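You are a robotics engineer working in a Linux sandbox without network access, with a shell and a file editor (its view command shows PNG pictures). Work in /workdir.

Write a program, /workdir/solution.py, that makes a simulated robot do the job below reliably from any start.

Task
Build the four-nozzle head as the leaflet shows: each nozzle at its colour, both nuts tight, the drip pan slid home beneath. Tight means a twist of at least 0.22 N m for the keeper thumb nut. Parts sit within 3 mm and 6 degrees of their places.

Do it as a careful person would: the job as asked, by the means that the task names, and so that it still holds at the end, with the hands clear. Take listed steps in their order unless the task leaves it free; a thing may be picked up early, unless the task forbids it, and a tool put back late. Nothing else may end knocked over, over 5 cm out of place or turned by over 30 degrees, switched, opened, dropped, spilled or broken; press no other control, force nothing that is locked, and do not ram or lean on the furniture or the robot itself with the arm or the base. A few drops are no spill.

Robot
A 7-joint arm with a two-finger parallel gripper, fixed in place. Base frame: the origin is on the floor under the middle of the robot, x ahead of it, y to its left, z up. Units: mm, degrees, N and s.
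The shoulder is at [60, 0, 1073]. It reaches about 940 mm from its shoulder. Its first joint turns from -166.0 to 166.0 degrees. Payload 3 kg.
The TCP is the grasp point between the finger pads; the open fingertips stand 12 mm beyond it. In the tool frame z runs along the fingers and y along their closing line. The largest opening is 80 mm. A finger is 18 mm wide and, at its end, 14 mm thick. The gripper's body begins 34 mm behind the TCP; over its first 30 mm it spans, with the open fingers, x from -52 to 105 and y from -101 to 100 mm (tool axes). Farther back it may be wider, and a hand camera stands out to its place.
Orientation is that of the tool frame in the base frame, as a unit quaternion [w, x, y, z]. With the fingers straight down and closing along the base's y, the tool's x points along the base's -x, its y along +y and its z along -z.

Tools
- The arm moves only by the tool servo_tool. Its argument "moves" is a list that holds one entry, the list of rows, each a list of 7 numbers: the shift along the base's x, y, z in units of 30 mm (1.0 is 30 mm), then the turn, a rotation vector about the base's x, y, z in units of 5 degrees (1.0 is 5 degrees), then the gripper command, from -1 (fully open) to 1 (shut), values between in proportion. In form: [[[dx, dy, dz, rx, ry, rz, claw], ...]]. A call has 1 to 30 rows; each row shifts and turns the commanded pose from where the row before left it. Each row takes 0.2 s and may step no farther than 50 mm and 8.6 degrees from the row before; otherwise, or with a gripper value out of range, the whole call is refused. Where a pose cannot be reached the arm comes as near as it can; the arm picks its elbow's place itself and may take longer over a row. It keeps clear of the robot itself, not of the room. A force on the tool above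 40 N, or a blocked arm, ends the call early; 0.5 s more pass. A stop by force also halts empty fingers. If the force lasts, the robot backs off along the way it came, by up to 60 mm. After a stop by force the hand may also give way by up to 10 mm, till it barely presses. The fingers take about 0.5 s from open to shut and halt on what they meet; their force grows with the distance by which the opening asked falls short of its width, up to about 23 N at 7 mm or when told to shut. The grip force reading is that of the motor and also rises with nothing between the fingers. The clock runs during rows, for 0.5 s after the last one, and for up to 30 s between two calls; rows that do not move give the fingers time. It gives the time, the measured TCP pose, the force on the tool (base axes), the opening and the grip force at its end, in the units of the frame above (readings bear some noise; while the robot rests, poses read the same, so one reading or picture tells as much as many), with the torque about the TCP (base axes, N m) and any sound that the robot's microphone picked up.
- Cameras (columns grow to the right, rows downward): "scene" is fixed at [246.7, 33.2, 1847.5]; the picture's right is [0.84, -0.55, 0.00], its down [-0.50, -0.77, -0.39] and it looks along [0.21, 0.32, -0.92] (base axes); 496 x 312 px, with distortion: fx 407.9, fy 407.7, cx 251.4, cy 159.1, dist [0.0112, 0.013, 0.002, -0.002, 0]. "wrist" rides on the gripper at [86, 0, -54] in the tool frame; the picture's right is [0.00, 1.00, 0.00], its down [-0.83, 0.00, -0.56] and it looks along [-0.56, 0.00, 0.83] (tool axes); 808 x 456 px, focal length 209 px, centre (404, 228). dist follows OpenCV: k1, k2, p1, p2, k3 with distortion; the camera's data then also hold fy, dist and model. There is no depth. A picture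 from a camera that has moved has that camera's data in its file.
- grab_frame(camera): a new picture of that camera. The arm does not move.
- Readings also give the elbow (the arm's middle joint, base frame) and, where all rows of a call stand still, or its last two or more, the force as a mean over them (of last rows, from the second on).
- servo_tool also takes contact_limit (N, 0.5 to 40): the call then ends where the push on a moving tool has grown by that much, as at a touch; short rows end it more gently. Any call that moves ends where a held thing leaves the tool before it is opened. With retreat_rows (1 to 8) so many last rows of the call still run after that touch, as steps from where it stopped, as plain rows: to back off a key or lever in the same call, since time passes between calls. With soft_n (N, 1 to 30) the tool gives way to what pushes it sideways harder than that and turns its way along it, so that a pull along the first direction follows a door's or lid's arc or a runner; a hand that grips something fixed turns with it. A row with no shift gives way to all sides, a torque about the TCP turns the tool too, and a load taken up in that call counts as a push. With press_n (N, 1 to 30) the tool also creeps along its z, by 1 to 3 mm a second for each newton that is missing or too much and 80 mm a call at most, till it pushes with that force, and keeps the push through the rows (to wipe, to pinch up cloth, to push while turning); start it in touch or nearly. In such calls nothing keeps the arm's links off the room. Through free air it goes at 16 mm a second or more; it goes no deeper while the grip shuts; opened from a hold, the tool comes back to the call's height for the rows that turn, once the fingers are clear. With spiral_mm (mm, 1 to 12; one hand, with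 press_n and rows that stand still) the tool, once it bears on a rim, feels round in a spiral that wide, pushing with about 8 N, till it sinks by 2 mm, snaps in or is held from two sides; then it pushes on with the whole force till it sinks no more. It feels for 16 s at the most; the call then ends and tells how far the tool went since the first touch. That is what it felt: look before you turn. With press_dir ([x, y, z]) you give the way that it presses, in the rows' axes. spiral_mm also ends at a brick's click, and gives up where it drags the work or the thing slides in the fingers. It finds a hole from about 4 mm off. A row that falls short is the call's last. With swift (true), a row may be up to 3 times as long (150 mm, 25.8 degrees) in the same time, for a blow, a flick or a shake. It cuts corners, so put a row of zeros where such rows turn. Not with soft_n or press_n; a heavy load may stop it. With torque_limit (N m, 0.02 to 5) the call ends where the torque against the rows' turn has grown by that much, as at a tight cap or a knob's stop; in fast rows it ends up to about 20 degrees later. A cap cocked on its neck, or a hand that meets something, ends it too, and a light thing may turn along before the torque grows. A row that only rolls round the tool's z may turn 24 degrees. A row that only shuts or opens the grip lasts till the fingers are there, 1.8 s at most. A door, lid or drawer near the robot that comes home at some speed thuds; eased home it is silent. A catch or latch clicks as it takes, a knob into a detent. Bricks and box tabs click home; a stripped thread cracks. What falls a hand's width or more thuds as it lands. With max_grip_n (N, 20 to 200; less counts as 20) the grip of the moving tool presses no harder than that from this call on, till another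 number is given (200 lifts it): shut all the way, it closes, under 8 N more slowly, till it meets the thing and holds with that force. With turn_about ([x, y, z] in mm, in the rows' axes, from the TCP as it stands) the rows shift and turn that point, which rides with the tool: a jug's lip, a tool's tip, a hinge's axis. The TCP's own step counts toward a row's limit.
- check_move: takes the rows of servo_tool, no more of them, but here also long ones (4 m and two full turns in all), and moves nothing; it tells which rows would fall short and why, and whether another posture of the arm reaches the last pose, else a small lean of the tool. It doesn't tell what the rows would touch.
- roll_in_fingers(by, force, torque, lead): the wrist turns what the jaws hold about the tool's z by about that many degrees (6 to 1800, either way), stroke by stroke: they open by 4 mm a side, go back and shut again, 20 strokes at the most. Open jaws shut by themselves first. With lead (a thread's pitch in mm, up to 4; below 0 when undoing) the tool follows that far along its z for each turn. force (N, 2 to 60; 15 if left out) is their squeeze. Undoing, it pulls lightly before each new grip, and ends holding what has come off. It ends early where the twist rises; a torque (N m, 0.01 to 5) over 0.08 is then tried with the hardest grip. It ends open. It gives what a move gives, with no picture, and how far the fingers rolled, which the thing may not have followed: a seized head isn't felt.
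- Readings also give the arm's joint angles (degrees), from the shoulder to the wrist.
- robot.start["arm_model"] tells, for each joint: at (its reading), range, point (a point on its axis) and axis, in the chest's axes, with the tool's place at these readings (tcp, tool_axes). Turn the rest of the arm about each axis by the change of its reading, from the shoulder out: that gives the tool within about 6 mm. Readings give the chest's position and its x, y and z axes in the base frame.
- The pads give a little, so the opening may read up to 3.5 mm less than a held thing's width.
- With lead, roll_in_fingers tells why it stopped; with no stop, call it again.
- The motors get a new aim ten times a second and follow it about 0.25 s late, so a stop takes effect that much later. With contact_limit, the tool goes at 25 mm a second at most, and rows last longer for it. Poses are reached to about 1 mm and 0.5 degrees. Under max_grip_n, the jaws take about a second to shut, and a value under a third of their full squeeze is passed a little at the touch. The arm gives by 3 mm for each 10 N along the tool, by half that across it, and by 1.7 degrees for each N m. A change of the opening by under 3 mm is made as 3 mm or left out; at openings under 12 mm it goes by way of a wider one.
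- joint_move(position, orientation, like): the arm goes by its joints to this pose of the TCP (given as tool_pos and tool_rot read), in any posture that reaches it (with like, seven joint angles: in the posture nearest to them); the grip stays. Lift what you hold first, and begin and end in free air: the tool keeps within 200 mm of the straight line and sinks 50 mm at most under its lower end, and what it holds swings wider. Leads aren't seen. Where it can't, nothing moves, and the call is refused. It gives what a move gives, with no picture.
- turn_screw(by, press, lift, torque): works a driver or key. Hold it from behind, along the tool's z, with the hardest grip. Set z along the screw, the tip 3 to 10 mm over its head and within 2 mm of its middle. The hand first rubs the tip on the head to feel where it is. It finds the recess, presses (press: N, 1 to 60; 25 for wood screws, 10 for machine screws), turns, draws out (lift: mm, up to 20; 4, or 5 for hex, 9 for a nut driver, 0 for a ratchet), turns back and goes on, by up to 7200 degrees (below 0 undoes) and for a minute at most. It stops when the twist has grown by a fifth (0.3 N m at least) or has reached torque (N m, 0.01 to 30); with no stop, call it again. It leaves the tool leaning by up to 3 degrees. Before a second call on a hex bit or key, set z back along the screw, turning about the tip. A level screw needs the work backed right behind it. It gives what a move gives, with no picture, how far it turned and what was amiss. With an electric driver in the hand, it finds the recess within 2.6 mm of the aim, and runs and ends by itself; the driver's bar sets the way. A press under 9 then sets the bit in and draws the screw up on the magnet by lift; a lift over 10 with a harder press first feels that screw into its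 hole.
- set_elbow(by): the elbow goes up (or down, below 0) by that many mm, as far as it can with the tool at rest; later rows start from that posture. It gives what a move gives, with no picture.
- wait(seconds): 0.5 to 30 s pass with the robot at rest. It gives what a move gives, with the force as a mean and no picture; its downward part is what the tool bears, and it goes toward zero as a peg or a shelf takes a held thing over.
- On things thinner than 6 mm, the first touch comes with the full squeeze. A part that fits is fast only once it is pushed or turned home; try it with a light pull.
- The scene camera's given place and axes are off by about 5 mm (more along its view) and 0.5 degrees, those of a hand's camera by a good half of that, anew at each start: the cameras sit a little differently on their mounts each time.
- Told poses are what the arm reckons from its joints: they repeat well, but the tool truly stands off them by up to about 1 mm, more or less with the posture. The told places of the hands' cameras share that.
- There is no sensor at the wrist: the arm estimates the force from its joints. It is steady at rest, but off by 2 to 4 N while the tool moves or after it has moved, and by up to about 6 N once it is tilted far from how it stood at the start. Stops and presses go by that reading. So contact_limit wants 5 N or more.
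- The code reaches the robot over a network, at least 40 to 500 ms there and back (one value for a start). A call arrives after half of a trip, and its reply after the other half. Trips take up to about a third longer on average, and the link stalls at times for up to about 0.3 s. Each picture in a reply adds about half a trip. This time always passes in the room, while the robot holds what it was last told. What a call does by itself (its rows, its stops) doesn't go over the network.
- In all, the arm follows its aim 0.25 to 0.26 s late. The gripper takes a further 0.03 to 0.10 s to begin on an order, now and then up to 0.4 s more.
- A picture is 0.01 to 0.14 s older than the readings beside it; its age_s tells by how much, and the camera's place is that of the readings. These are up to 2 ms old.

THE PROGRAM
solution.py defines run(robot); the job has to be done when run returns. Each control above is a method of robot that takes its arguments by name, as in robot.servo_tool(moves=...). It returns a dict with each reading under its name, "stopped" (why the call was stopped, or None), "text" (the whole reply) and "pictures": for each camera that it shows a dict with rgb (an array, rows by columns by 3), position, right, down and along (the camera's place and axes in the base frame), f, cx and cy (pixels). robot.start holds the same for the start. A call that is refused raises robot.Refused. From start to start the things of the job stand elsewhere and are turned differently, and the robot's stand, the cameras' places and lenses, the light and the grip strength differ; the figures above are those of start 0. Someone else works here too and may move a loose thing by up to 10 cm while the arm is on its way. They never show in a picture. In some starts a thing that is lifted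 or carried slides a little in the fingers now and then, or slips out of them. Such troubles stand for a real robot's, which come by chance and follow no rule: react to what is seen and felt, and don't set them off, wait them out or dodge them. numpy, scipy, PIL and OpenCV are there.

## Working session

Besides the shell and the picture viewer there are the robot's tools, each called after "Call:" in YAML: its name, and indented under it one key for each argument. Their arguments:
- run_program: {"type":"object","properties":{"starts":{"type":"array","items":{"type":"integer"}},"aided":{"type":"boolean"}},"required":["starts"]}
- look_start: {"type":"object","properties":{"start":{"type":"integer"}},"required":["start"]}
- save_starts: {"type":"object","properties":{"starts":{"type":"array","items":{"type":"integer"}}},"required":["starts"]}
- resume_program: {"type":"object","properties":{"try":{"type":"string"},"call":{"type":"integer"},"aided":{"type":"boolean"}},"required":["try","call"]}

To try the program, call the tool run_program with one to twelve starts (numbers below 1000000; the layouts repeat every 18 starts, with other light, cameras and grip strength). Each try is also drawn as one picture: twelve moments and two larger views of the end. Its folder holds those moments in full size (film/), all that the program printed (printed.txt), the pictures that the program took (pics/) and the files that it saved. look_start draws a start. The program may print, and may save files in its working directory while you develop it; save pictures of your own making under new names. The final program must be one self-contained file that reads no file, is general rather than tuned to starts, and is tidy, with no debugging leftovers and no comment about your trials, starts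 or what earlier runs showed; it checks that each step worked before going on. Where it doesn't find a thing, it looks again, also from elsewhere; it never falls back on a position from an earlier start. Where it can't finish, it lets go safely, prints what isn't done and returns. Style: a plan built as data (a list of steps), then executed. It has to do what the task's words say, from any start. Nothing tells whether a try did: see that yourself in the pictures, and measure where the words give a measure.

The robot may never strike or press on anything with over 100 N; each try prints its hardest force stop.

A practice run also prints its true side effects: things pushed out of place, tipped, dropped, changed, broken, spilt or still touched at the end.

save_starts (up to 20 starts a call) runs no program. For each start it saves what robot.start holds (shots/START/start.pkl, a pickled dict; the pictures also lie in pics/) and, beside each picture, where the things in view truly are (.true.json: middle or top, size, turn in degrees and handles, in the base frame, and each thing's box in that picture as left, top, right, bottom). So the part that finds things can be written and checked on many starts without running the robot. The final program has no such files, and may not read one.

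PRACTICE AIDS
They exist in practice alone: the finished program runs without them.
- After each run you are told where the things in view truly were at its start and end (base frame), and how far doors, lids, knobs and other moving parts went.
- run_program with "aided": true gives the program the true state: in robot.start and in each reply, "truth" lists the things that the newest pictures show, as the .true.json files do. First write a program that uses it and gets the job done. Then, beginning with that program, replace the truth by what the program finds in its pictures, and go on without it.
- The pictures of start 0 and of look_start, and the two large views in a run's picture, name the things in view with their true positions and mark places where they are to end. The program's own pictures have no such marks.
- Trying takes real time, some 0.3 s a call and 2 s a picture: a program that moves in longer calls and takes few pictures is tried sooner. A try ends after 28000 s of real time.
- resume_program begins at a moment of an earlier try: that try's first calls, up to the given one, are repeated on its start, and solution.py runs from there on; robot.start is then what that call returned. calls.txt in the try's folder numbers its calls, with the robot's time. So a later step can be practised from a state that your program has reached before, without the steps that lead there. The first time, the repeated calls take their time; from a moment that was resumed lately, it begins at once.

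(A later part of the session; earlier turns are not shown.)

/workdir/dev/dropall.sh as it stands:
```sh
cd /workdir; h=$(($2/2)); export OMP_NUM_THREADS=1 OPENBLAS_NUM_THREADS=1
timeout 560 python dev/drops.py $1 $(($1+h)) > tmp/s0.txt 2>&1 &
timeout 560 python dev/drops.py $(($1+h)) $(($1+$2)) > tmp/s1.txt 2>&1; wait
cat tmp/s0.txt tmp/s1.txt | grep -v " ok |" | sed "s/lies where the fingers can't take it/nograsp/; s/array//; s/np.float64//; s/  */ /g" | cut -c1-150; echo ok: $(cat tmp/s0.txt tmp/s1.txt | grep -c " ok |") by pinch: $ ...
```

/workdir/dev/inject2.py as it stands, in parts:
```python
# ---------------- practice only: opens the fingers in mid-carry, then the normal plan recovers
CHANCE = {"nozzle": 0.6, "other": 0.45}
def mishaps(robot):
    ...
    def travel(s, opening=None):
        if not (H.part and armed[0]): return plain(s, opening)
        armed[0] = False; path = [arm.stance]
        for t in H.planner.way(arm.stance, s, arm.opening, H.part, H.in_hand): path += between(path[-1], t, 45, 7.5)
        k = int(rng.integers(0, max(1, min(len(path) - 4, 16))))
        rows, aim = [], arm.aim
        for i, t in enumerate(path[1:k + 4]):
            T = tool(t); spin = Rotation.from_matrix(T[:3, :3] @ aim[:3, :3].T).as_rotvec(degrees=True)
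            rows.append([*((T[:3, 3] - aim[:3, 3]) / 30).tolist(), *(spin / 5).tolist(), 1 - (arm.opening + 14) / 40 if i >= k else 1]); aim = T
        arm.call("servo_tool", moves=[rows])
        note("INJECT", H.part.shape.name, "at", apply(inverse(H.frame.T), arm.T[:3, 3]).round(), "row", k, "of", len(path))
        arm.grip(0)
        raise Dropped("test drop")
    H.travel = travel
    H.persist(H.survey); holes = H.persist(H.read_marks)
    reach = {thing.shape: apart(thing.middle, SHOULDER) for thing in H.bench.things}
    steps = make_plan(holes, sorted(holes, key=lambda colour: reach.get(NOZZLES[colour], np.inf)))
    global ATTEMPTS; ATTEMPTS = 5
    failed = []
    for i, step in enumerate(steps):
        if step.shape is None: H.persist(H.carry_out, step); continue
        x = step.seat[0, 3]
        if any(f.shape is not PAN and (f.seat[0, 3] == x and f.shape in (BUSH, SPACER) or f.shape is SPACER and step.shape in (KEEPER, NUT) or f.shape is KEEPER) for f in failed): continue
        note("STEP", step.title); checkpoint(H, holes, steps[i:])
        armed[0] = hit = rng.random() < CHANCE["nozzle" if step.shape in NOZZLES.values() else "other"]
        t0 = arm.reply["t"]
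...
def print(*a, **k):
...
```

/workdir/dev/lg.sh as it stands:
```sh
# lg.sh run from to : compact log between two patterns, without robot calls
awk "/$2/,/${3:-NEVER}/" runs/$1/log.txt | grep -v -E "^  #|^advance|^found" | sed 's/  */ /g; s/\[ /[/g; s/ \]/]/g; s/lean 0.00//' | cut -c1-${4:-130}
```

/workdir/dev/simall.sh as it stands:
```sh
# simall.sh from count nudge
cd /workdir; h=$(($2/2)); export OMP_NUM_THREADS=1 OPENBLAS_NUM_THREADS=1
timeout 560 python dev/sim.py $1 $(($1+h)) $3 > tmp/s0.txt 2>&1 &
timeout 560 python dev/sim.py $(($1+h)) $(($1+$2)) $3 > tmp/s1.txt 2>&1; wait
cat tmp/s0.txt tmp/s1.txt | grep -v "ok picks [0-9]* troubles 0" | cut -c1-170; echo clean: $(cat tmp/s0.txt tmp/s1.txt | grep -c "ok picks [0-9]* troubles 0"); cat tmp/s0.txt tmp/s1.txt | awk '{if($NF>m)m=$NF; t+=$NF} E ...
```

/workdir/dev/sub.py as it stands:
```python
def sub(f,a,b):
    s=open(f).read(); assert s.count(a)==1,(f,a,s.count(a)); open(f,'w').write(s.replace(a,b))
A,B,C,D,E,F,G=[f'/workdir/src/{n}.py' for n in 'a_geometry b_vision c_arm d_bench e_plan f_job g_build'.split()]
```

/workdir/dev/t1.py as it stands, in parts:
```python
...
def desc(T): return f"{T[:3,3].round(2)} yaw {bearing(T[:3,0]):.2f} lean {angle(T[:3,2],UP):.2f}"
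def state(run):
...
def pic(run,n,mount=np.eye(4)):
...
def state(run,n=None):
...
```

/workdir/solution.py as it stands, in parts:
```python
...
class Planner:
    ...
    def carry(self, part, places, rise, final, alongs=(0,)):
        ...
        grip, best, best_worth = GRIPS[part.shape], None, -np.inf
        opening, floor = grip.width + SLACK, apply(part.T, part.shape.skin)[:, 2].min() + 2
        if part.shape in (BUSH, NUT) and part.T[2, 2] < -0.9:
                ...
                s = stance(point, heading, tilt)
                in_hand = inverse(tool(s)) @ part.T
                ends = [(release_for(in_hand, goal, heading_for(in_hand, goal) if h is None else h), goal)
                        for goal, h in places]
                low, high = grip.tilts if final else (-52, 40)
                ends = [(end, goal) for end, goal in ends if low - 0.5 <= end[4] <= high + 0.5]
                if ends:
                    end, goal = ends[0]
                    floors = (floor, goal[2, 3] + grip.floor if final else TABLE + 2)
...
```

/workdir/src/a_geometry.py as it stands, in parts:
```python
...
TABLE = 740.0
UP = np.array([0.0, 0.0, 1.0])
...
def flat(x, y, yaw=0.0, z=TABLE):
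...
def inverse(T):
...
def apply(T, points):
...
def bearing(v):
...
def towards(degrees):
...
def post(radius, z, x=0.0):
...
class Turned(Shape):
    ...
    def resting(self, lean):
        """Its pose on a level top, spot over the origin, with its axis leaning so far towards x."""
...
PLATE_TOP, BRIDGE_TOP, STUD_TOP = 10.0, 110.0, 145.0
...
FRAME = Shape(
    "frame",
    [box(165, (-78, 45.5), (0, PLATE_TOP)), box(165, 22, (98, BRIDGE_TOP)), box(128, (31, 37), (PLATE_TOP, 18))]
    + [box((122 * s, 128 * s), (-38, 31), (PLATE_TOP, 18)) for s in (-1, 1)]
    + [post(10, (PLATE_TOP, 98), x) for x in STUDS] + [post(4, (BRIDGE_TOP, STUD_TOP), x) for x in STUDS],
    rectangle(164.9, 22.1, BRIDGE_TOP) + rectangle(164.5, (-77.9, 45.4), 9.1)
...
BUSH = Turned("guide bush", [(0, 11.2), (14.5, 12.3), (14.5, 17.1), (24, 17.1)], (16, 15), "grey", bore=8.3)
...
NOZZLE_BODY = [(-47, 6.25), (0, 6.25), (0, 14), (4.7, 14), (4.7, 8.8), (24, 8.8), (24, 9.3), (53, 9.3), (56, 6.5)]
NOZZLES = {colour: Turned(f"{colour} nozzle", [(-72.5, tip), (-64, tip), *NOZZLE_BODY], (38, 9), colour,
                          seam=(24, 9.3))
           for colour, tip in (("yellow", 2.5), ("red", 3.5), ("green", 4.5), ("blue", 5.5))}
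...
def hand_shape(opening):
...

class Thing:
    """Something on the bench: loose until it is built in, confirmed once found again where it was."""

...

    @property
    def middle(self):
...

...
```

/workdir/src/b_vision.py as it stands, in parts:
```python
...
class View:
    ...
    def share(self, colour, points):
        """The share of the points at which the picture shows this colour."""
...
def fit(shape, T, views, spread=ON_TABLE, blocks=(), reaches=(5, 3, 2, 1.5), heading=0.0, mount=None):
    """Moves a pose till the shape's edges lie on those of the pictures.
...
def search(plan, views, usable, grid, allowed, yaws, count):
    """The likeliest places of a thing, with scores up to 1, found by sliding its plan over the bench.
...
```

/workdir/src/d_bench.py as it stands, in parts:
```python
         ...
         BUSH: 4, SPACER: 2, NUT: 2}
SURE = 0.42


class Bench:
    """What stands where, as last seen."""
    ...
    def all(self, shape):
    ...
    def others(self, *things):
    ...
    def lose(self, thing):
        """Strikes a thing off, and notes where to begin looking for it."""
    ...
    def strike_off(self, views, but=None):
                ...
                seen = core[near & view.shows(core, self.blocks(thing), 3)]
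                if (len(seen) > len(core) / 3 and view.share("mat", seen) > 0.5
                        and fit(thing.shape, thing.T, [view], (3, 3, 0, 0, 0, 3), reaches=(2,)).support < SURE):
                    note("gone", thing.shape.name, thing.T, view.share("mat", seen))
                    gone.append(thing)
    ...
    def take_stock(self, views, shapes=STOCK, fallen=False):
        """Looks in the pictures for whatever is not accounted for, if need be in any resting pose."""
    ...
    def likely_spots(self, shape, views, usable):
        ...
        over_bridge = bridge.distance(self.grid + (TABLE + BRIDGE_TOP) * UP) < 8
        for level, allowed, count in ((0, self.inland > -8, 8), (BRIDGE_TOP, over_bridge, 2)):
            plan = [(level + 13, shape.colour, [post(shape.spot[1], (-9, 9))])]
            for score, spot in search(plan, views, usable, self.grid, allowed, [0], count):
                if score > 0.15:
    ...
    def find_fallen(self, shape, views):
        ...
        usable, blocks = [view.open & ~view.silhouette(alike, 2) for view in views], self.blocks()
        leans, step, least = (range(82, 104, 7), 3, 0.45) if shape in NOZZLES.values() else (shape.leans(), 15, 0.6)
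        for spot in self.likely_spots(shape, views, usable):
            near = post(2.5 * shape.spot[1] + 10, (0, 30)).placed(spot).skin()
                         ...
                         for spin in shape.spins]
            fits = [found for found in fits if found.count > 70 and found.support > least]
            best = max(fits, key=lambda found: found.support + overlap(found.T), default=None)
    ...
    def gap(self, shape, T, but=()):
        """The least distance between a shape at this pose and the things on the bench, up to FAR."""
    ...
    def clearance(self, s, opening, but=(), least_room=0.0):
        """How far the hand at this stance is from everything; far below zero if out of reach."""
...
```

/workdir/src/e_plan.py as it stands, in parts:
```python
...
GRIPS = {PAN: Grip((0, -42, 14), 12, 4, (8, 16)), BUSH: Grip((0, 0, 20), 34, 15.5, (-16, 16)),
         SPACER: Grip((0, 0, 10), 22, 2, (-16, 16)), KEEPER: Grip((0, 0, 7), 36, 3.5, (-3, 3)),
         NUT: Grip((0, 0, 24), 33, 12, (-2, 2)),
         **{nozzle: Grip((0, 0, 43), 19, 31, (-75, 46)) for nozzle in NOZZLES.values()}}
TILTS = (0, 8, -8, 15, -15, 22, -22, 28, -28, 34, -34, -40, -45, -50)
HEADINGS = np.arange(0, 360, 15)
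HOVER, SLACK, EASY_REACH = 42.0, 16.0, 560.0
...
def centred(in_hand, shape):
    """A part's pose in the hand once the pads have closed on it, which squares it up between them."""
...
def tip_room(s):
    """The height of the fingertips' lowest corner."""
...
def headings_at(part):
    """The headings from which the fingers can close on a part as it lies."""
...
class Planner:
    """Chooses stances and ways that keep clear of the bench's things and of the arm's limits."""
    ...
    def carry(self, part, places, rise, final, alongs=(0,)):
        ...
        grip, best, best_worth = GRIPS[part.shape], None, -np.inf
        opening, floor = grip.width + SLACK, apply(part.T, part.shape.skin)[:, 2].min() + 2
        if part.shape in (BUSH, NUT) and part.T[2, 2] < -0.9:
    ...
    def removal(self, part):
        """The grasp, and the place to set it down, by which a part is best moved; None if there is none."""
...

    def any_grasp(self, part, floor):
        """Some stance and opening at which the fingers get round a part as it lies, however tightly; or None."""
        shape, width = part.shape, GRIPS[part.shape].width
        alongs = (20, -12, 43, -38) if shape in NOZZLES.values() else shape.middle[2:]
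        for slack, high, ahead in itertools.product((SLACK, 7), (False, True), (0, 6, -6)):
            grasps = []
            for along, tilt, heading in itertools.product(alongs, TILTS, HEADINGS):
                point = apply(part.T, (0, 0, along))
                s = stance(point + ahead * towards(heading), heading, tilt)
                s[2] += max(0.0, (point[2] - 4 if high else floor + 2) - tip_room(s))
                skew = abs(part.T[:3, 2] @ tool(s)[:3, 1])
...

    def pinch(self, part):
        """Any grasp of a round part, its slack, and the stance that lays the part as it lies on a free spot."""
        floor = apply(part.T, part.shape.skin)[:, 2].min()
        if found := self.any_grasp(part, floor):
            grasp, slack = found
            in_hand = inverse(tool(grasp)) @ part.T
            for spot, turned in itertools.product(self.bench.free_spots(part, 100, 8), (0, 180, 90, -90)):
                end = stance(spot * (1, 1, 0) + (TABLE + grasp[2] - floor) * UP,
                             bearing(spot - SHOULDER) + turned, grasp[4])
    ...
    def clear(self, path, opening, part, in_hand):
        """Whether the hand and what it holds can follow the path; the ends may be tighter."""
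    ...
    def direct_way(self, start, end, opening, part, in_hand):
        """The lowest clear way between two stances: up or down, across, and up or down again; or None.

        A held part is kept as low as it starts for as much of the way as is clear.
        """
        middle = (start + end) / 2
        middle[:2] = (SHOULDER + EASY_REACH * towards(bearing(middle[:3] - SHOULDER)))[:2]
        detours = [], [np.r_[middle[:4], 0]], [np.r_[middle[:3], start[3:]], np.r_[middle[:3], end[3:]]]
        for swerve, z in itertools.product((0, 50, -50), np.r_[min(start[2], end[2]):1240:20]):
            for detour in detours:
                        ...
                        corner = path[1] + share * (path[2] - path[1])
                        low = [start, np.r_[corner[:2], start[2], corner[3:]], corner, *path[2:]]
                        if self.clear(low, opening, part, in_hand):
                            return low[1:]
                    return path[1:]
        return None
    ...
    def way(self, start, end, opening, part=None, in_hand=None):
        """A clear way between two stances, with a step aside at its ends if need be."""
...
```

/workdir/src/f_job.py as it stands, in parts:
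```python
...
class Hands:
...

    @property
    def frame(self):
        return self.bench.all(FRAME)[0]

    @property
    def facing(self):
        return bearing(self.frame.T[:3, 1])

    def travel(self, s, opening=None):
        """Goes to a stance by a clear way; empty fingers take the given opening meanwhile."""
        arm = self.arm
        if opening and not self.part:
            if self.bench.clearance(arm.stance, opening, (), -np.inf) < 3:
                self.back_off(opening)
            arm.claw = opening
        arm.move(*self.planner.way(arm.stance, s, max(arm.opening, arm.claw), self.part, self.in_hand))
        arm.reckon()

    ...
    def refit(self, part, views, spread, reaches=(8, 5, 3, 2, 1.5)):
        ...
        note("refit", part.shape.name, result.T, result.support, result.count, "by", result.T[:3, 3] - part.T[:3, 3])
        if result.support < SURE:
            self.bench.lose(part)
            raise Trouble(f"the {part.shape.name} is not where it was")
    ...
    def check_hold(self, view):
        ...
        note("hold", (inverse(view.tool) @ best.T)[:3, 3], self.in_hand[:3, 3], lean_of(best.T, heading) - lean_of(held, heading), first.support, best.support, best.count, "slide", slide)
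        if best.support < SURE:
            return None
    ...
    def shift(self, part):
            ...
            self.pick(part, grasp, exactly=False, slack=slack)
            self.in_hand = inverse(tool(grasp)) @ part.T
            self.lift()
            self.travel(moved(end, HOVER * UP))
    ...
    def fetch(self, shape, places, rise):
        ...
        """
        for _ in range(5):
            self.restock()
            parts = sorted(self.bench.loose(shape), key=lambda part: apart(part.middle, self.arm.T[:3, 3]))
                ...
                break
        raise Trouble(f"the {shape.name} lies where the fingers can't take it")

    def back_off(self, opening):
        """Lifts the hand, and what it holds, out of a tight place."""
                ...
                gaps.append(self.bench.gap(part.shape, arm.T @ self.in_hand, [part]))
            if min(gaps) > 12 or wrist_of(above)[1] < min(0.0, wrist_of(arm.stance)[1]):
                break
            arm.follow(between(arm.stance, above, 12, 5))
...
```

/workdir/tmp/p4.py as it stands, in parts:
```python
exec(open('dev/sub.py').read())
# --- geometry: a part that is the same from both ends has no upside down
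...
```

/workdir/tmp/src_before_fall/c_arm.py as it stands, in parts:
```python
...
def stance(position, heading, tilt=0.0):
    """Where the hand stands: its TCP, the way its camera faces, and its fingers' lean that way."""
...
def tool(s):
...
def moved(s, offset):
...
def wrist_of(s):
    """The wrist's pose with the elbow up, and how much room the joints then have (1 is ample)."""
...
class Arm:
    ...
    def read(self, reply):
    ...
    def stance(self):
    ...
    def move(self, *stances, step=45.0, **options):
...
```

View /workdir/tmp/a.png

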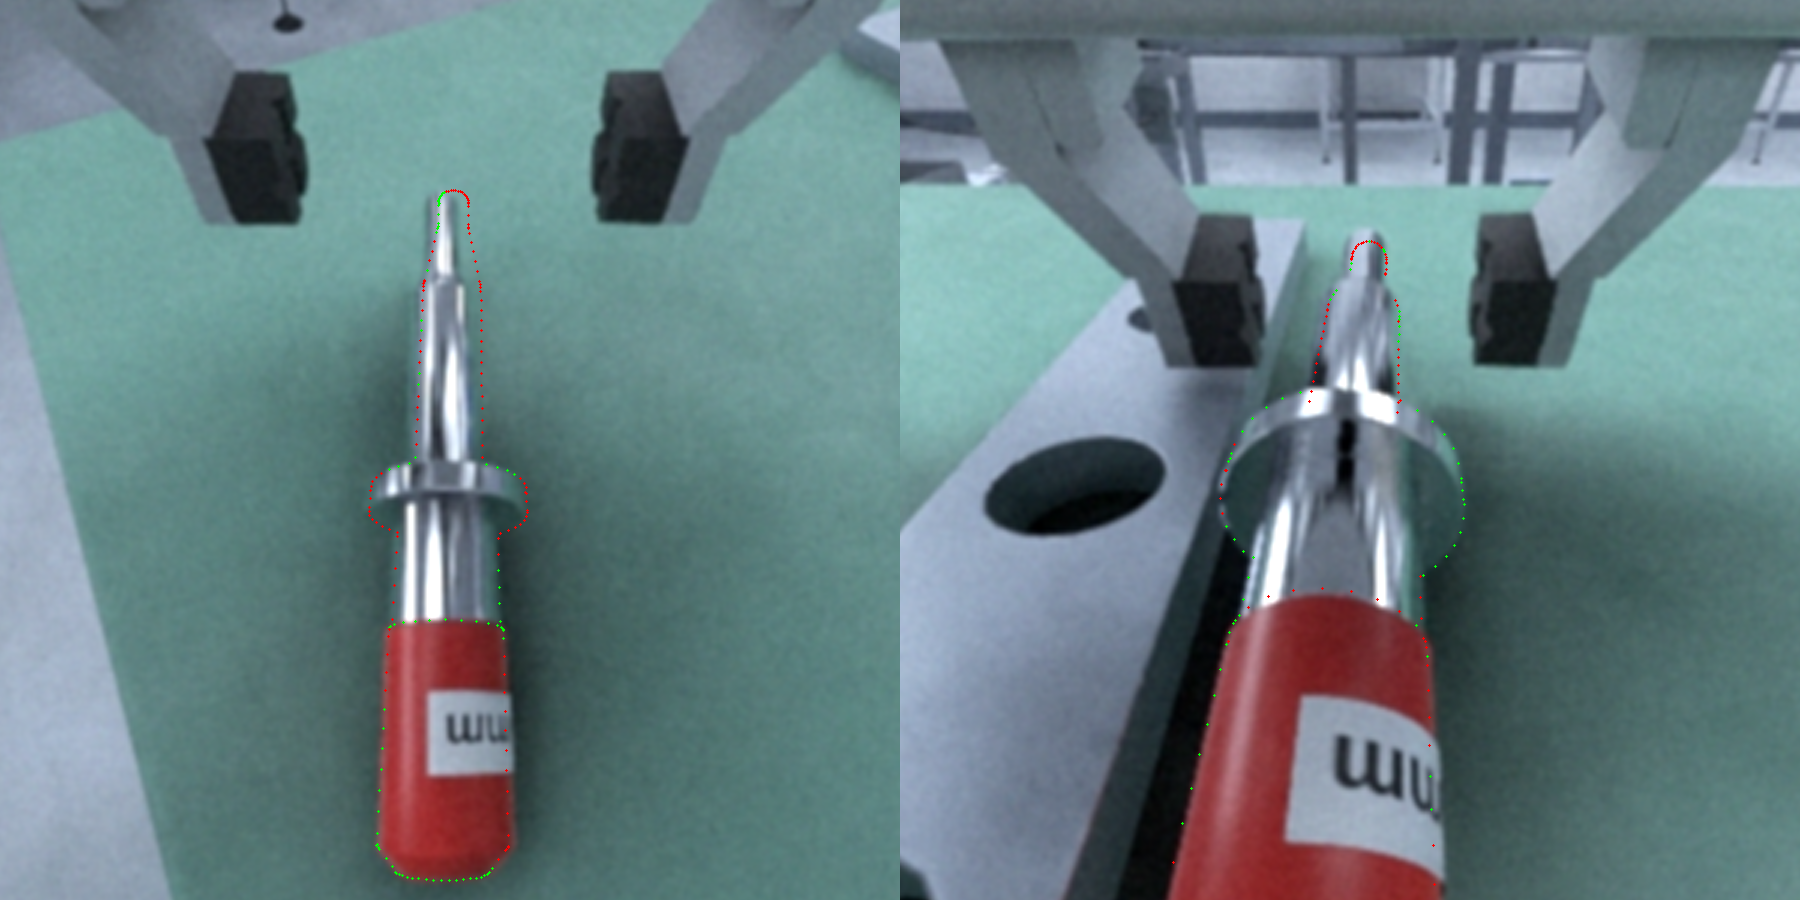

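```bash
cd /workdir && for r in "1 blue" "2 yellow" "6 yellow"; do set -- $r; sh dev/lg.sh 027_start$1 "STEP put the $2" RESULT 140 | grep -v "^pinch.*-inf" | sed -n '/test drop/,$p' | sed 's/ nozzle//; s/by \[.*//' | grep -v "^near\|checkpoint\|^STEP\|test drop"; done | cut -c1-110
```

```text
fallen blue 0.00 [706.98 129.38 754.35] yaw 78.57 lean 88.51 0.76 564 [0.86] 0.90
carry blue True -inf None None
carry blue False -inf None None
pinch blue 16.00 False 0 -10.26 [699.62 92.11 754.36 45. 0.]
refit blue [707.24 130.89 754.25] yaw 79.48 lean 88.64 0.33 124 
TROUBLE the blue is not where it was
fallen blue 0.00 [706.57 129.55 753.47] yaw 77.78 lean 89.48 0.54 615 [0.88] 0.82
carry blue True -inf None None
carry blue False -inf None None
pinch blue 16.00 False 0 -9.92 [698.48 92.42 753.47 45. 0.]
refit blue [707.18 130.5 753.53] yaw 77.11 lean 89.72 0.60 130 
refit blue [706.7 130.27 754.02] yaw -102.43 lean 90.21 0.57 233 
gripped 13.20 [-30.99 20.32 -0.33] [-0.16 -0.75 -0.62]
fallen blue 0.00 [620.52 -229.63 754.39] yaw 153.19 lean 91.23 0.59 610 [0.89] 0.85
carry blue True 2.43 [661.34 -246.92 756.79 157.04 22.] 0.03
refit blue [621.45 -230.75 754.75] yaw -18.04 lean 89.14 0.72 151 
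refit blue [621.61 -230.74 754.64] yaw -15.60 lean 89.43 0.62 229 
gripped 18.30 [-39.34 0.32 17.63] [0.04 -0.63 -0.46]
hold [-38.47 0.12 18.1] [-39.34 0. 17.63] 0.63 0.85 0.85 54 slide 1.53
short 1.07 [-0.08 0.06 1.07]
seated blue [0.67 0.19 -1.74] 0.80 55
RESULT ok put the blue in at its mark 153
fallen yellow 0.00 [255.74 637.13 754.62] yaw -153.93 lean 96.94 0.69 605 [0.83] 0.85
carry yellow True -inf None None
carry yellow False 23.13 [294.05 655.95 753.28 26.18 0.] -55.02
refit yellow [255.08 637.24 754.74] yaw -153.93 lean 96.46 0.45 157 
refit yellow [255.19 637.33 754.8] yaw -154.17 lean 96.54 0.38 295 
TROUBLE the yellow is not where it was
fallen yellow 0.00 [255.36 637.61 753.4] yaw -154.86 lean 96.09 0.66 615 [0.88] 0.87
carry yellow True -inf None None
carry yellow False -inf None None
pinch yellow 16.00 False 0 2.87 [244.54 632.58 754.67 30. -8.]
refit yellow [256.96 638.78 753.37] yaw -155.15 lean 96.16 0.50 185 
refit yellow [257.3 639.11 753.01] yaw -155.01 lean 96.22 0.46 331 
gripped 13.30 [-12.91 -1.05 -0.34] [0.07 0.13 -0.03]
fallen yellow 0.00 [-118.93 669.17 753.85] yaw -76.56 lean 96.02 0.59 612 [0.85] 0.81
carry yellow True -inf None None
carry yellow False 24.11 [-128.93 710.75 753.04 103.52 0.] -61.52
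refit yellow [-118.59 668.67 754.] yaw -76.38 lean 95.33 0.55 159 
refit yellow [-118.65 668.85 753.44] yaw -76.37 lean 94.98 0.54 297 
gripped 18.20 [42.57 -0.1 -1.32] [-0.26 -0.67 -0.32]
TROUBLE the part slipped out of the fingers
fallen yellow 0.00 [466.43 105.32 752.09] yaw 135.39 lean 92.45 0.63 610 [0.86] 0.83
carry yellow True -inf None None
carry yellow False 23.31 [498. 76.18 754.5 -42.72 0.] -61.52
refit yellow [466.53 103.75 752.01] yaw 137.01 lean 92.94 0.55 163 
refit yellow [466.6 103.76 751.57] yaw 136.89 lean 92.54 0.46 307 
gripped 18.20 [42.53 -0.44 2.79] [-0.24 -0.2 -0.12]
hold [42.68 0.11 1.71] [42.53 0. 2.79] 1.23 0.45 0.45 121 slide 2.64
fallen yellow 0.00 [569.93 22.32 753.4] yaw 117.17 lean 94.91 0.59 603 [0.86] 0.84
carry yellow True 10.95 [591.85 -22.52 755.66 -63.95 -50.] -0.02
refit yellow [570.24 22.45 753.55] yaw 117.16 lean 94.53 0.60 207 
refit yellow [570.21 22.51 753.84] yaw 117.37 lean 94.39 0.58 406 
gripped 18.40 [30.9 0.18 39.62] [-0.11 -0.18 -0.14]
hold [30.71 0.15 39.97] [30.9 0. 39.62] 0.73 0.58 0.58 179 slide 1.09
short 0.74 [-0.06 -0.12 0.74]
seated yellow [-0.33 0.12 0.34] 0.62 159
RESULT ok put the yellow in at its mark 213
fallen yellow 0.00 [287.5 489.96 754.53] yaw 111.52 lean 95.43 0.61 618 [0.9] 0.87
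carry yellow True 2.63 [304.2 447.92 756.47 111.66 22.] -14.99
refit yellow [287.03 490.01 754.74] yaw 111.38 lean 95.40 0.72 155 
refit yellow [287.47 489. 755.37] yaw 111.53 lean 95.15 0.73 241 
gripped 18.00 [-40.28 0.5 18.81] [-0.6 -0.12 -0.72]
hold [-39.81 0.17 19.43] [-40.28 0. 18.81] 1.32 0.85 0.85 47 slide 2.27
short 1.86 [0.23 0.32 1.86]
seated yellow [0.67 0.73 -0.69] 0.80 75
RESULT ok put the yellow in at its mark 58
```

```bash
cd /workdir && python - <<'E'
exec(open('dev/sub.py').read())
sub(A,'(-64, tip)','(-50, tip)')
sub(A,'''    @property
    def blocks(self):''','''    @property
    def footing(self):
        """The height of what it rests on."""
        lowest = apply(self.T, self.shape.skin)[:, 2].min()
        return max([lowest] + [TABLE + top for top in (0, PLATE_TOP, BRIDGE_TOP) if TABLE + top < lowest + 4])

    @property
    def sure(self):
        """The share of matching edges that proves it to be there; polished steel mirrors the mat."""
        return 0.3 if self.shape in NOZZLES.values() else SURE

    @property
    def blocks(self):''')
sub(A,'''class Thing:''','''SURE = 0.42


class Thing:''')
sub(D,'SURE = 0.42\n','')
sub(D,'''                if (len(seen) > len(core) / 3 and view.share("mat", seen) > 0.5
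                        and fit(thing.shape, thing.T, [view], (3, 3, 0, 0, 0, 3), reaches=(2,)).support < SURE):
''','''                if (len(seen) > len(core) / 3 and view.share("mat", seen) > 0.5 and thing.sure >
                        fit(thing.shape, thing.T, [view], (3, 3, 0, 0, 0, 3), reaches=(2,)).support):
''')
sub(F,'''        if result.support < SURE:
            self.bench.lose(part)''','''        if result.support < part.sure:
            self.bench.lose(part)''')
sub(F,'if best.support < SURE:','if best.support < self.part.sure:')
sub(E,'apply(part.T, part.shape.skin)[:, 2].min() + 2','part.footing + 2')
sub(E,'''    def any_grasp(self, part, floor):''','''    def any_grasp(self, part):''')
sub(E,'''        shape, width = part.shape, GRIPS[part.shape].width
        alongs = (20, -12, 43, -38) if shape in NOZZLES.values() else shape.middle[2:]
''','''        shape, width = part.shape, GRIPS[part.shape].width
        alongs, headings = shape.middle[2:], HEADINGS
        if shape in NOZZLES.values():
            alongs, headings = (20, -12, 43, -38), np.add.outer(headings_at(part), (0, 12, -12)).ravel()
''')
sub(E,'itertools.product(alongs, TILTS, HEADINGS)','itertools.product(alongs, TILTS, headings)')
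sub(E,'(point[2] - 4 if high else floor + 2)','(point[2] - 4 if high else part.footing + 2)')
sub(E,'''        floor = apply(part.T, part.shape.skin)[:, 2].min()
        if found := self.any_grasp(part, floor):
            grasp, slack = found
            in_hand = inverse(tool(grasp)) @ part.T
''','''        if found := self.any_grasp(part):
            grasp, slack = found
            in_hand = centred(inverse(tool(grasp)) @ part.T, part.shape)
''')
sub(E,'(TABLE + grasp[2] - floor)','(TABLE + grasp[2] - part.footing)')
sub(F,'''            self.in_hand = inverse(tool(grasp)) @ part.T
''','')
sub(E,'''        """The lowest clear way between two stances: up or down, across, and up or down again; or None.

        A held part is kept as low as it starts for as much of the way as is clear.
        """
''','''        """A clear way between two stances: up or down, across, and up or down again; or None.

        The empty hand keeps to the higher end's level. A held part is kept low for as long as that is clear.
        """
        low, high = sorted((start[2], end[2]))
        heights = np.r_[low:1240:20] if part else np.r_[high:1240:20, high - 20:low - 20:-20]
''')
sub(E,'itertools.product((0, 50, -50), np.r_[min(start[2], end[2]):1240:20])','itertools.product((0, 50, -50), heights)')
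sub(E,'''                        low = [start, np.r_[corner[:2], start[2], corner[3:]], corner, *path[2:]]
                        if self.clear(low, opening, part, in_hand):
                            return low[1:]
''','''                        late = [start, np.r_[corner[:2], start[2], corner[3:]], corner, *path[2:]]
                        if self.clear(late, opening, part, in_hand):
                            return late[1:]
''')
sub(F,'''        """Goes to a stance by a clear way; empty fingers take the given opening meanwhile."""
        arm = self.arm
        if opening and not self.part:
            if self.bench.clearance(arm.stance, opening, (), -np.inf) < 3:
                self.back_off(opening)
            arm.claw = opening
        arm.move(*self.planner.way(arm.stance, s, max(arm.opening, arm.claw), self.part, self.in_hand))
''','''        """Goes to a stance by a clear way; empty fingers first take the given opening."""
        arm, first = self.arm, []
        if opening and opening != arm.claw and not self.part:
            if self.bench.clearance(arm.stance, opening, (), -np.inf) < 3:
                self.back_off(opening)
            arm.claw, first = opening, [arm.stance]
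        arm.move(*first, *self.planner.way(arm.stance, s, arm.opening if self.part else arm.claw,
                                           self.part, self.in_hand))
''')
sub(F,'''        for _ in range(5):
            above = moved(arm.stance, 25 * UP)''','''        for risen in range(0, 125, 25):
            above = moved(arm.stance, 25 * UP)''')
sub(F,'''            if min(gaps) > 12 or wrist_of(above)[1] < min(0.0, wrist_of(arm.stance)[1]):
''','''            if risen and min(gaps) > 12 or wrist_of(above)[1] < min(0.0, wrist_of(arm.stance)[1]):
''')
sub(D,'''        for level, allowed, count in ((0, self.inland > -8, 8), (BRIDGE_TOP, over_bridge, 2)):
            plan = [(level + 13, shape.colour, [post(shape.spot[1], (-9, 9))])]
''','''        tries = [(0, 13, self.inland > -8, 8), (BRIDGE_TOP, 13, over_bridge, 2)]
        if shape in NOZZLES.values():
            tries.append((0, shape.spot[0] - shape.low[2], self.inland > -8, 2))
        for level, height, allowed, count in tries:
            plan = [(level + height, shape.colour, [post(shape.spot[1], (-9, 9))])]
''')
sub(D,'''        leans, step, least = (range(82, 104, 7), 3, 0.45) if shape in NOZZLES.values() else (shape.leans(), 15, 0.6)
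''','''        leans, step, support, count = shape.leans(), 15, 0.6, 70
        if shape in NOZZLES.values():
            leans, step, support, count = (0, 82, 89, 96, 103), 3, 0.45, 250
''')
sub(D,'found.count > 70 and found.support > least','found.count > count and found.support > support')
E
cat > tmp/n4.py <<'E'
exec(open('dev/t1.py').read())
import re
def note(*a): print(*[desc(x) if isinstance(x,np.ndarray) and x.shape==(4,4) else x for x in a])
for run,title,col in (('027_start6','put the green','green'),('027_start4','put the red','red'),('027_start1','put the yellow','yellow'),('027_start1','put the green','green')):
    L=open(f'runs/{run}/log.txt').read().split('STEP '+title)[1].split('RESULT')[0]
    cp=int(re.search(r'checkpoint (\d+)',L).group(1)); pics=[int(x) for x in re.findall(r'#(\d+) picture',L.split('test drop')[1])]
    b,m=state(run,cp); sh=NOZZLES[col]; b.things=[t for t in b.things if t.shape is not sh]
    if 'seated' in L.split('fallen')[0]: pics=pics[2:]
    for k in (0,3):
        views=[pic(run,n,m) for n in pics[k:k+3]]; print(run,col,pics[k:k+3])
        b.take_stock(views,[sh],fallen=True)
        if b.all(sh):
            P=Planner(b); part=b.all(sh)[0]; P.removal(part) or P.pinch(part); break
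E
python tmp/n4.py | cut -c1-150 | grep -v "pinch.*-inf"
```

```text
027_start6 green [281, 283, 285]
fallen green nozzle 0.0 [305.64 570.28 813.23] yaw -0.11 lean 0.00 0.745945945945946 370 [0.84] 0.9112683382901279
carry green nozzle False 12.608303791542001 [305.64 570.28 856.23  21.7   34.  ] -40.55821730559322
027_start4 red [276, 278, 280]
027_start4 red [282, 284, 286]
027_start1 yellow [201, 203, 205]
027_start1 yellow [207, 209, 211]
027_start1 green [154, 156, 158]
fallen green nozzle 0.0 [762.73 108.07 755.7 ] yaw -77.85 lean 94.17 0.5 336 [0.95] 0.748153903885105
carry green nozzle False -inf None None
```

```bash
cd /workdir && cat > tmp/c2.py <<'E'
exec(open('dev/t1.py').read())
import re
def note(*a): print(*[desc(x) if isinstance(x,np.ndarray) and x.shape==(4,4) else x for x in a])
L=open('runs/027_start4/log.txt').read().split('STEP seat guide bush 4')[1].split('RESULT')[0]
print([l for l in L.split('\n') if l.startswith('fallen')][0])
b,m=state('027_start4',int(re.search(r'checkpoint (\d+)',L).group(1))); b.things=[t for t in b.things if not(t.shape is BUSH and t.loose)]
part=Thing(BUSH,flat(458,-32,0,TABLE+9.3)@BUSH.resting(180)); b.things.append(part); P=Planner(b); P.removal(part) or print(P.pinch(part))
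E
python tmp/c2.py | cut -c1-150; sh dev/simall.sh -16 16 0
```

```text
fallen guide bush 9.29 [457.25 -33.17 774.06] yaw 89.80 lean 180.00 0.67 198 [1.] 0.85
carry guide bush False -inf None None
carry guide bush False -inf None None
carry guide bush False -inf None None
pinch guide bush 16.0 False 0 -inf [458. -32. 764.  -0.   0.]
pinch guide bush 16.0 False 6 -inf [464. -32. 764.   0.   0.]
pinch guide bush 16.0 False -6 -inf [452. -32. 764.  -0.   0.]
pinch guide bush 16.0 True 0 -inf [458.  -32.  769.3  -0.    0. ]
pinch guide bush 16.0 True 6 -inf [464.  -32.  769.3   0.    0. ]
pinch guide bush 16.0 True -6 -inf [452.  -32.  769.3  -0.    0. ]
pinch guide bush 7 False 0 -inf [458. -32. 764.  -0.   0.]
pinch guide bush 7 False 6 -inf [464. -32. 764.   0.   0.]
pinch guide bush 7 False -6 -inf [452. -32. 764.  -0.   0.]
pinch guide bush 7 True 0 -inf [458.  -32.  769.3  -0.    0. ]
pinch guide bush 7 True 6 -inf [464.  -32.  769.3   0.    0. ]
pinch guide bush 7 True -6 -inf [452.  -32.  769.3  -0.    0. ]
None
clean: 16
cpu max 25 mean 15.875
```

```bash
cd /workdir && sh dev/dropall.sh 120 100
```

```text
134 FAIL the blue nozzle nograsp | blue nozzle lean 96 r 671 near ('frame', 2, ([-174., -2., 16.])) pinch picks 0 cpu 35
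141 FAIL the green nozzle nograsp | green nozzle lean 96 r 739 near ('caddy', 29, ([-149., 23., 16.])) pinch picks 0 cpu 19
148 FAIL the yellow nozzle nograsp | yellow nozzle lean 96 r 636 near ('caddy', 3, ([-107., 40., 16.])) pinch picks 0 cpu 26
150 FAIL the guide bush nograsp | guide bush lean 0 r 582 near ('frame', 1, ([-163., 27., 23.])) pinch picks 0 cpu 36
156 FAIL the red nozzle nograsp | red nozzle lean 96 r 596 near ('frame', 3, ([-18., 76., 16.])) pinch picks 0 cpu 47
182 FAIL the red nozzle nograsp | red nozzle lean 96 r 870 near ('caddy', 30, ([137., -71., 16.])) pinch picks 0 cpu 2
197 FAIL the spacer nograsp | spacer lean 90 r 502 near ('frame', 0, ([-87., -35., 21.])) pinch picks 0 cpu 37
202 FAIL the blue nozzle nograsp | blue nozzle lean 96 r 713 near ('frame', 1, ([-199., -3., 16.])) pinch picks 0 cpu 26
205 FAIL the green nozzle nograsp | green nozzle lean 96 r 697 near ('caddy', 12, ([ 2., -67., 16.])) pinch picks 0 cpu 15
209 FAIL the spacer nograsp | spacer lean 0 r 430 near ('frame', 0, ([ 81., -38., 18.])) pinch picks 0 cpu 41
213 FAIL the yellow nozzle nograsp | yellow nozzle lean 96 r 646 near ('frame', 25, ([-204., 80., 16.])) pinch picks 0 cpu 19
216 FAIL the red nozzle nograsp | red nozzle lean 96 r 486 near ('frame', 1, ([-161., -76., 16.])) pinch picks 0 cpu 22
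219 FAIL the red nozzle nograsp | red nozzle lean 96 r 754 near ('caddy', 4, ([ 7., -78., 16.])) pinch picks 0 cpu 8
ok: 87 by pinch: 29
n 100 cpu max 47 mean 6.79
```

```bash
cd /workdir && sed -i '$d' tmp/c2.py && cat >> tmp/c2.py <<'E'
part=Thing(BUSH,flat(458,-32,0,TABLE+9.3)@BUSH.resting(180)); b.things.append(part); P=Planner(b)
print(desc(b.all(FRAME)[0].T))
for h,t in ((0,8),(0,15),(0,22),(0,28),(180,-22),(180,-34),(180,-50),(15,22)):
    s=stance(np.array([458,-32,772.]),h,t)
    print(h,t,[round(wrist_of(moved(s,z*UP))[1],2) for z in (0,42)],[(o.shape.name,round(g,1)) for o in b.things for z in (0,14,42) if (g:=b.gap(hand_shape(50),tool(moved(s,z*UP)),b.others(o)))<6])
E
python tmp/c2.py | cut -c1-200 | sed 's/np.float64//g'
```

```text
fallen guide bush 9.29 [457.25 -33.17 774.06] yaw 89.80 lean 180.00 0.67 198 [1.] 0.85
[509.94  49.64 739.29] yaw -90.10 lean 0.00
0 8 [(0.95), (1.31)] [('frame', (-11.7)), ('frame', (-10.3))]
0 15 [(0.35), (0.72)] [('frame', (-6.3)), ('frame', (-6.8))]
0 22 [(-0.28), (0.09)] [('frame', (0.1)), ('frame', (-1.2))]
0 28 [(-0.82), (-0.46)] [('frame', (5.4)), ('frame', (5.7))]
180 -22 [(-0.28), (0.09)] [('frame', (-0.6))]
180 -34 [(-1.36), (-1.03)] []
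180 -50 [(-2.7), (-2.47)] []
15 22 [(-0.14), (0.23)] [('frame', (-1.2)), ('frame', (-1.8)), ('frame', (3.9)), ('drip pan', (4.1))]
```

```bash
cd /workdir && python - <<'E'
exec(open('dev/sub.py').read())
s=open(E).read()
a=s.index('    def any_grasp('); b=s.index('    def pinch(')
s=s[:a]+'''    def any_grasp(self, part):
        """Some stance and slack with which the fingers get round a part as it lies, however tightly; or None.

        A nozzle taken askew swings round as they close, so it needs room for that.
        """
        shape, long = part.shape, part.shape in NOZZLES.values()
        alongs = (20, -12, 43, -38) if long else shape.middle[2:]
        for slack, high, ahead in itertools.product((SLACK, 7), (False, True), (0, 6, -6)):
            grasps = []
            for along, turned, tilt in itertools.product(alongs, HEADINGS, TILTS):
                point, heading = apply(part.T, (0, 0, along)), bearing(part.T[:3, 2]) + turned
                s = stance(point + ahead * towards(heading), heading, tilt)
                s[2] += max(0.0, (point[2] - 4 if high else part.footing + 2) - tip_room(s))
                skew, squared = abs(part.T[:3, 2] @ tool(s)[:3, 1]), centred(inverse(tool(s)) @ part.T, shape)
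                worth = self.worth(s, GRIPS[shape].width + slack, HOVER, point) - 12 * skew - abs(along - 20) / 10
                if worth > -np.inf and not (long and skew > 0.1 and (
                        skew > 0.9 or self.bench.gap(shape, tool(s) @ squared, [part]) < 0)):
                    grasps.append((worth, s))
            if grasps:
                note("pinch", shape.name, slack, high, ahead, *max(grasps, key=lambda entry: entry[0]))
                return max(grasps, key=lambda entry: entry[0])[1], slack
        return None

'''+s[b:]
open(E,'w').write(s)
E
for s in 134 141 148 156 202 205 213 216 219; do echo $s; done | xargs -P2 -I{} sh -c 'OMP_NUM_THREADS=1 timeout 280 python dev/drops.py {} $(({}+1)) 2>&1 | head -1 | cut -c1-170' | sed "s/lies where the fingers can't take it/nograsp/; s/array//; s/np.float64//; s/  */ /g"
```

```text
141 FAIL the green nozzle nograsp | green nozzle lean 96 r 739 near ('caddy', 29, ([-149., 23., 16.])) picks 0 cpu 77
134 FAIL the blue nozzle nograsp | blue nozzle lean 96 r 671 near ('frame', 2, ([-174., -2., 16.])) picks 0 cpu 114
148 FAIL the yellow nozzle nograsp | yellow nozzle lean 96 r 636 near ('caddy', 3, ([-107., 40., 16.])) picks 0 cpu 126
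156 FAIL the red nozzle nograsp | red nozzle lean 96 r 596 near ('frame', 3, ([-18., 76., 16.])) picks 0 cpu 158
202 FAIL the blue nozzle nograsp | blue nozzle lean 96 r 713 near ('frame', 1, ([-199., -3., 16.])) picks 0 cpu 111
213 ok | yellow nozzle lean 96 r 646 near ('frame', 25, ([-204., 80., 16.])) pinch picks 2 cpu 19
205 FAIL the green nozzle nograsp | green nozzle lean 96 r 697 near ('caddy', 12, ([ 2., -67., 16.])) picks 0 cpu 104
219 FAIL the red nozzle nograsp | red nozzle lean 96 r 754 near ('caddy', 4, ([ 7., -78., 16.])) picks 0 cpu 59
216 FAIL the red nozzle nograsp | red nozzle lean 96 r 486 near ('frame', 1, ([-161., -76., 16.])) picks 0 cpu 111
```

```bash
cd /workdir && python - <<'E'
exec(open('dev/sub.py').read())
sub(E,'''                skew, squared = abs(part.T[:3, 2] @ tool(s)[:3, 1]), centred(inverse(tool(s)) @ part.T, shape)
                worth = self.worth(s, GRIPS[shape].width + slack, HOVER, point) - 12 * skew - abs(along - 20) / 10
                if worth > -np.inf and not (long and skew > 0.1 and (
                        skew > 0.9 or self.bench.gap(shape, tool(s) @ squared, [part]) < 0)):
                    grasps.append((worth, s))
''','''                in_hand = inverse(tool(s)) @ part.T
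                skew = abs(in_hand[1, 2])
                worth = self.worth(s, GRIPS[shape].width + slack, HOVER, point) - 12 * skew - abs(along - 20) / 10
                if worth > -np.inf and (not long or skew < 0.1 or skew < 0.9 and
                                        self.bench.gap(shape, tool(s) @ centred(in_hand, shape), [part]) > 0):
                    grasps.append((worth, s))
''')
s=open('dev/inject2.py').read().replace('min(len(path) - 4, 16)','min(len(path) - 5, 10)').replace('ATTEMPTS = 5','ATTEMPTS = 4').replace('"other": 0.45','"other": 0.4'); open('dev/inject2.py','w').write(s)
E
cat src/*.py dev/harness.py dev/inject2.py > solution.py; python -m py_compile solution.py
```

```text
(no output)
```

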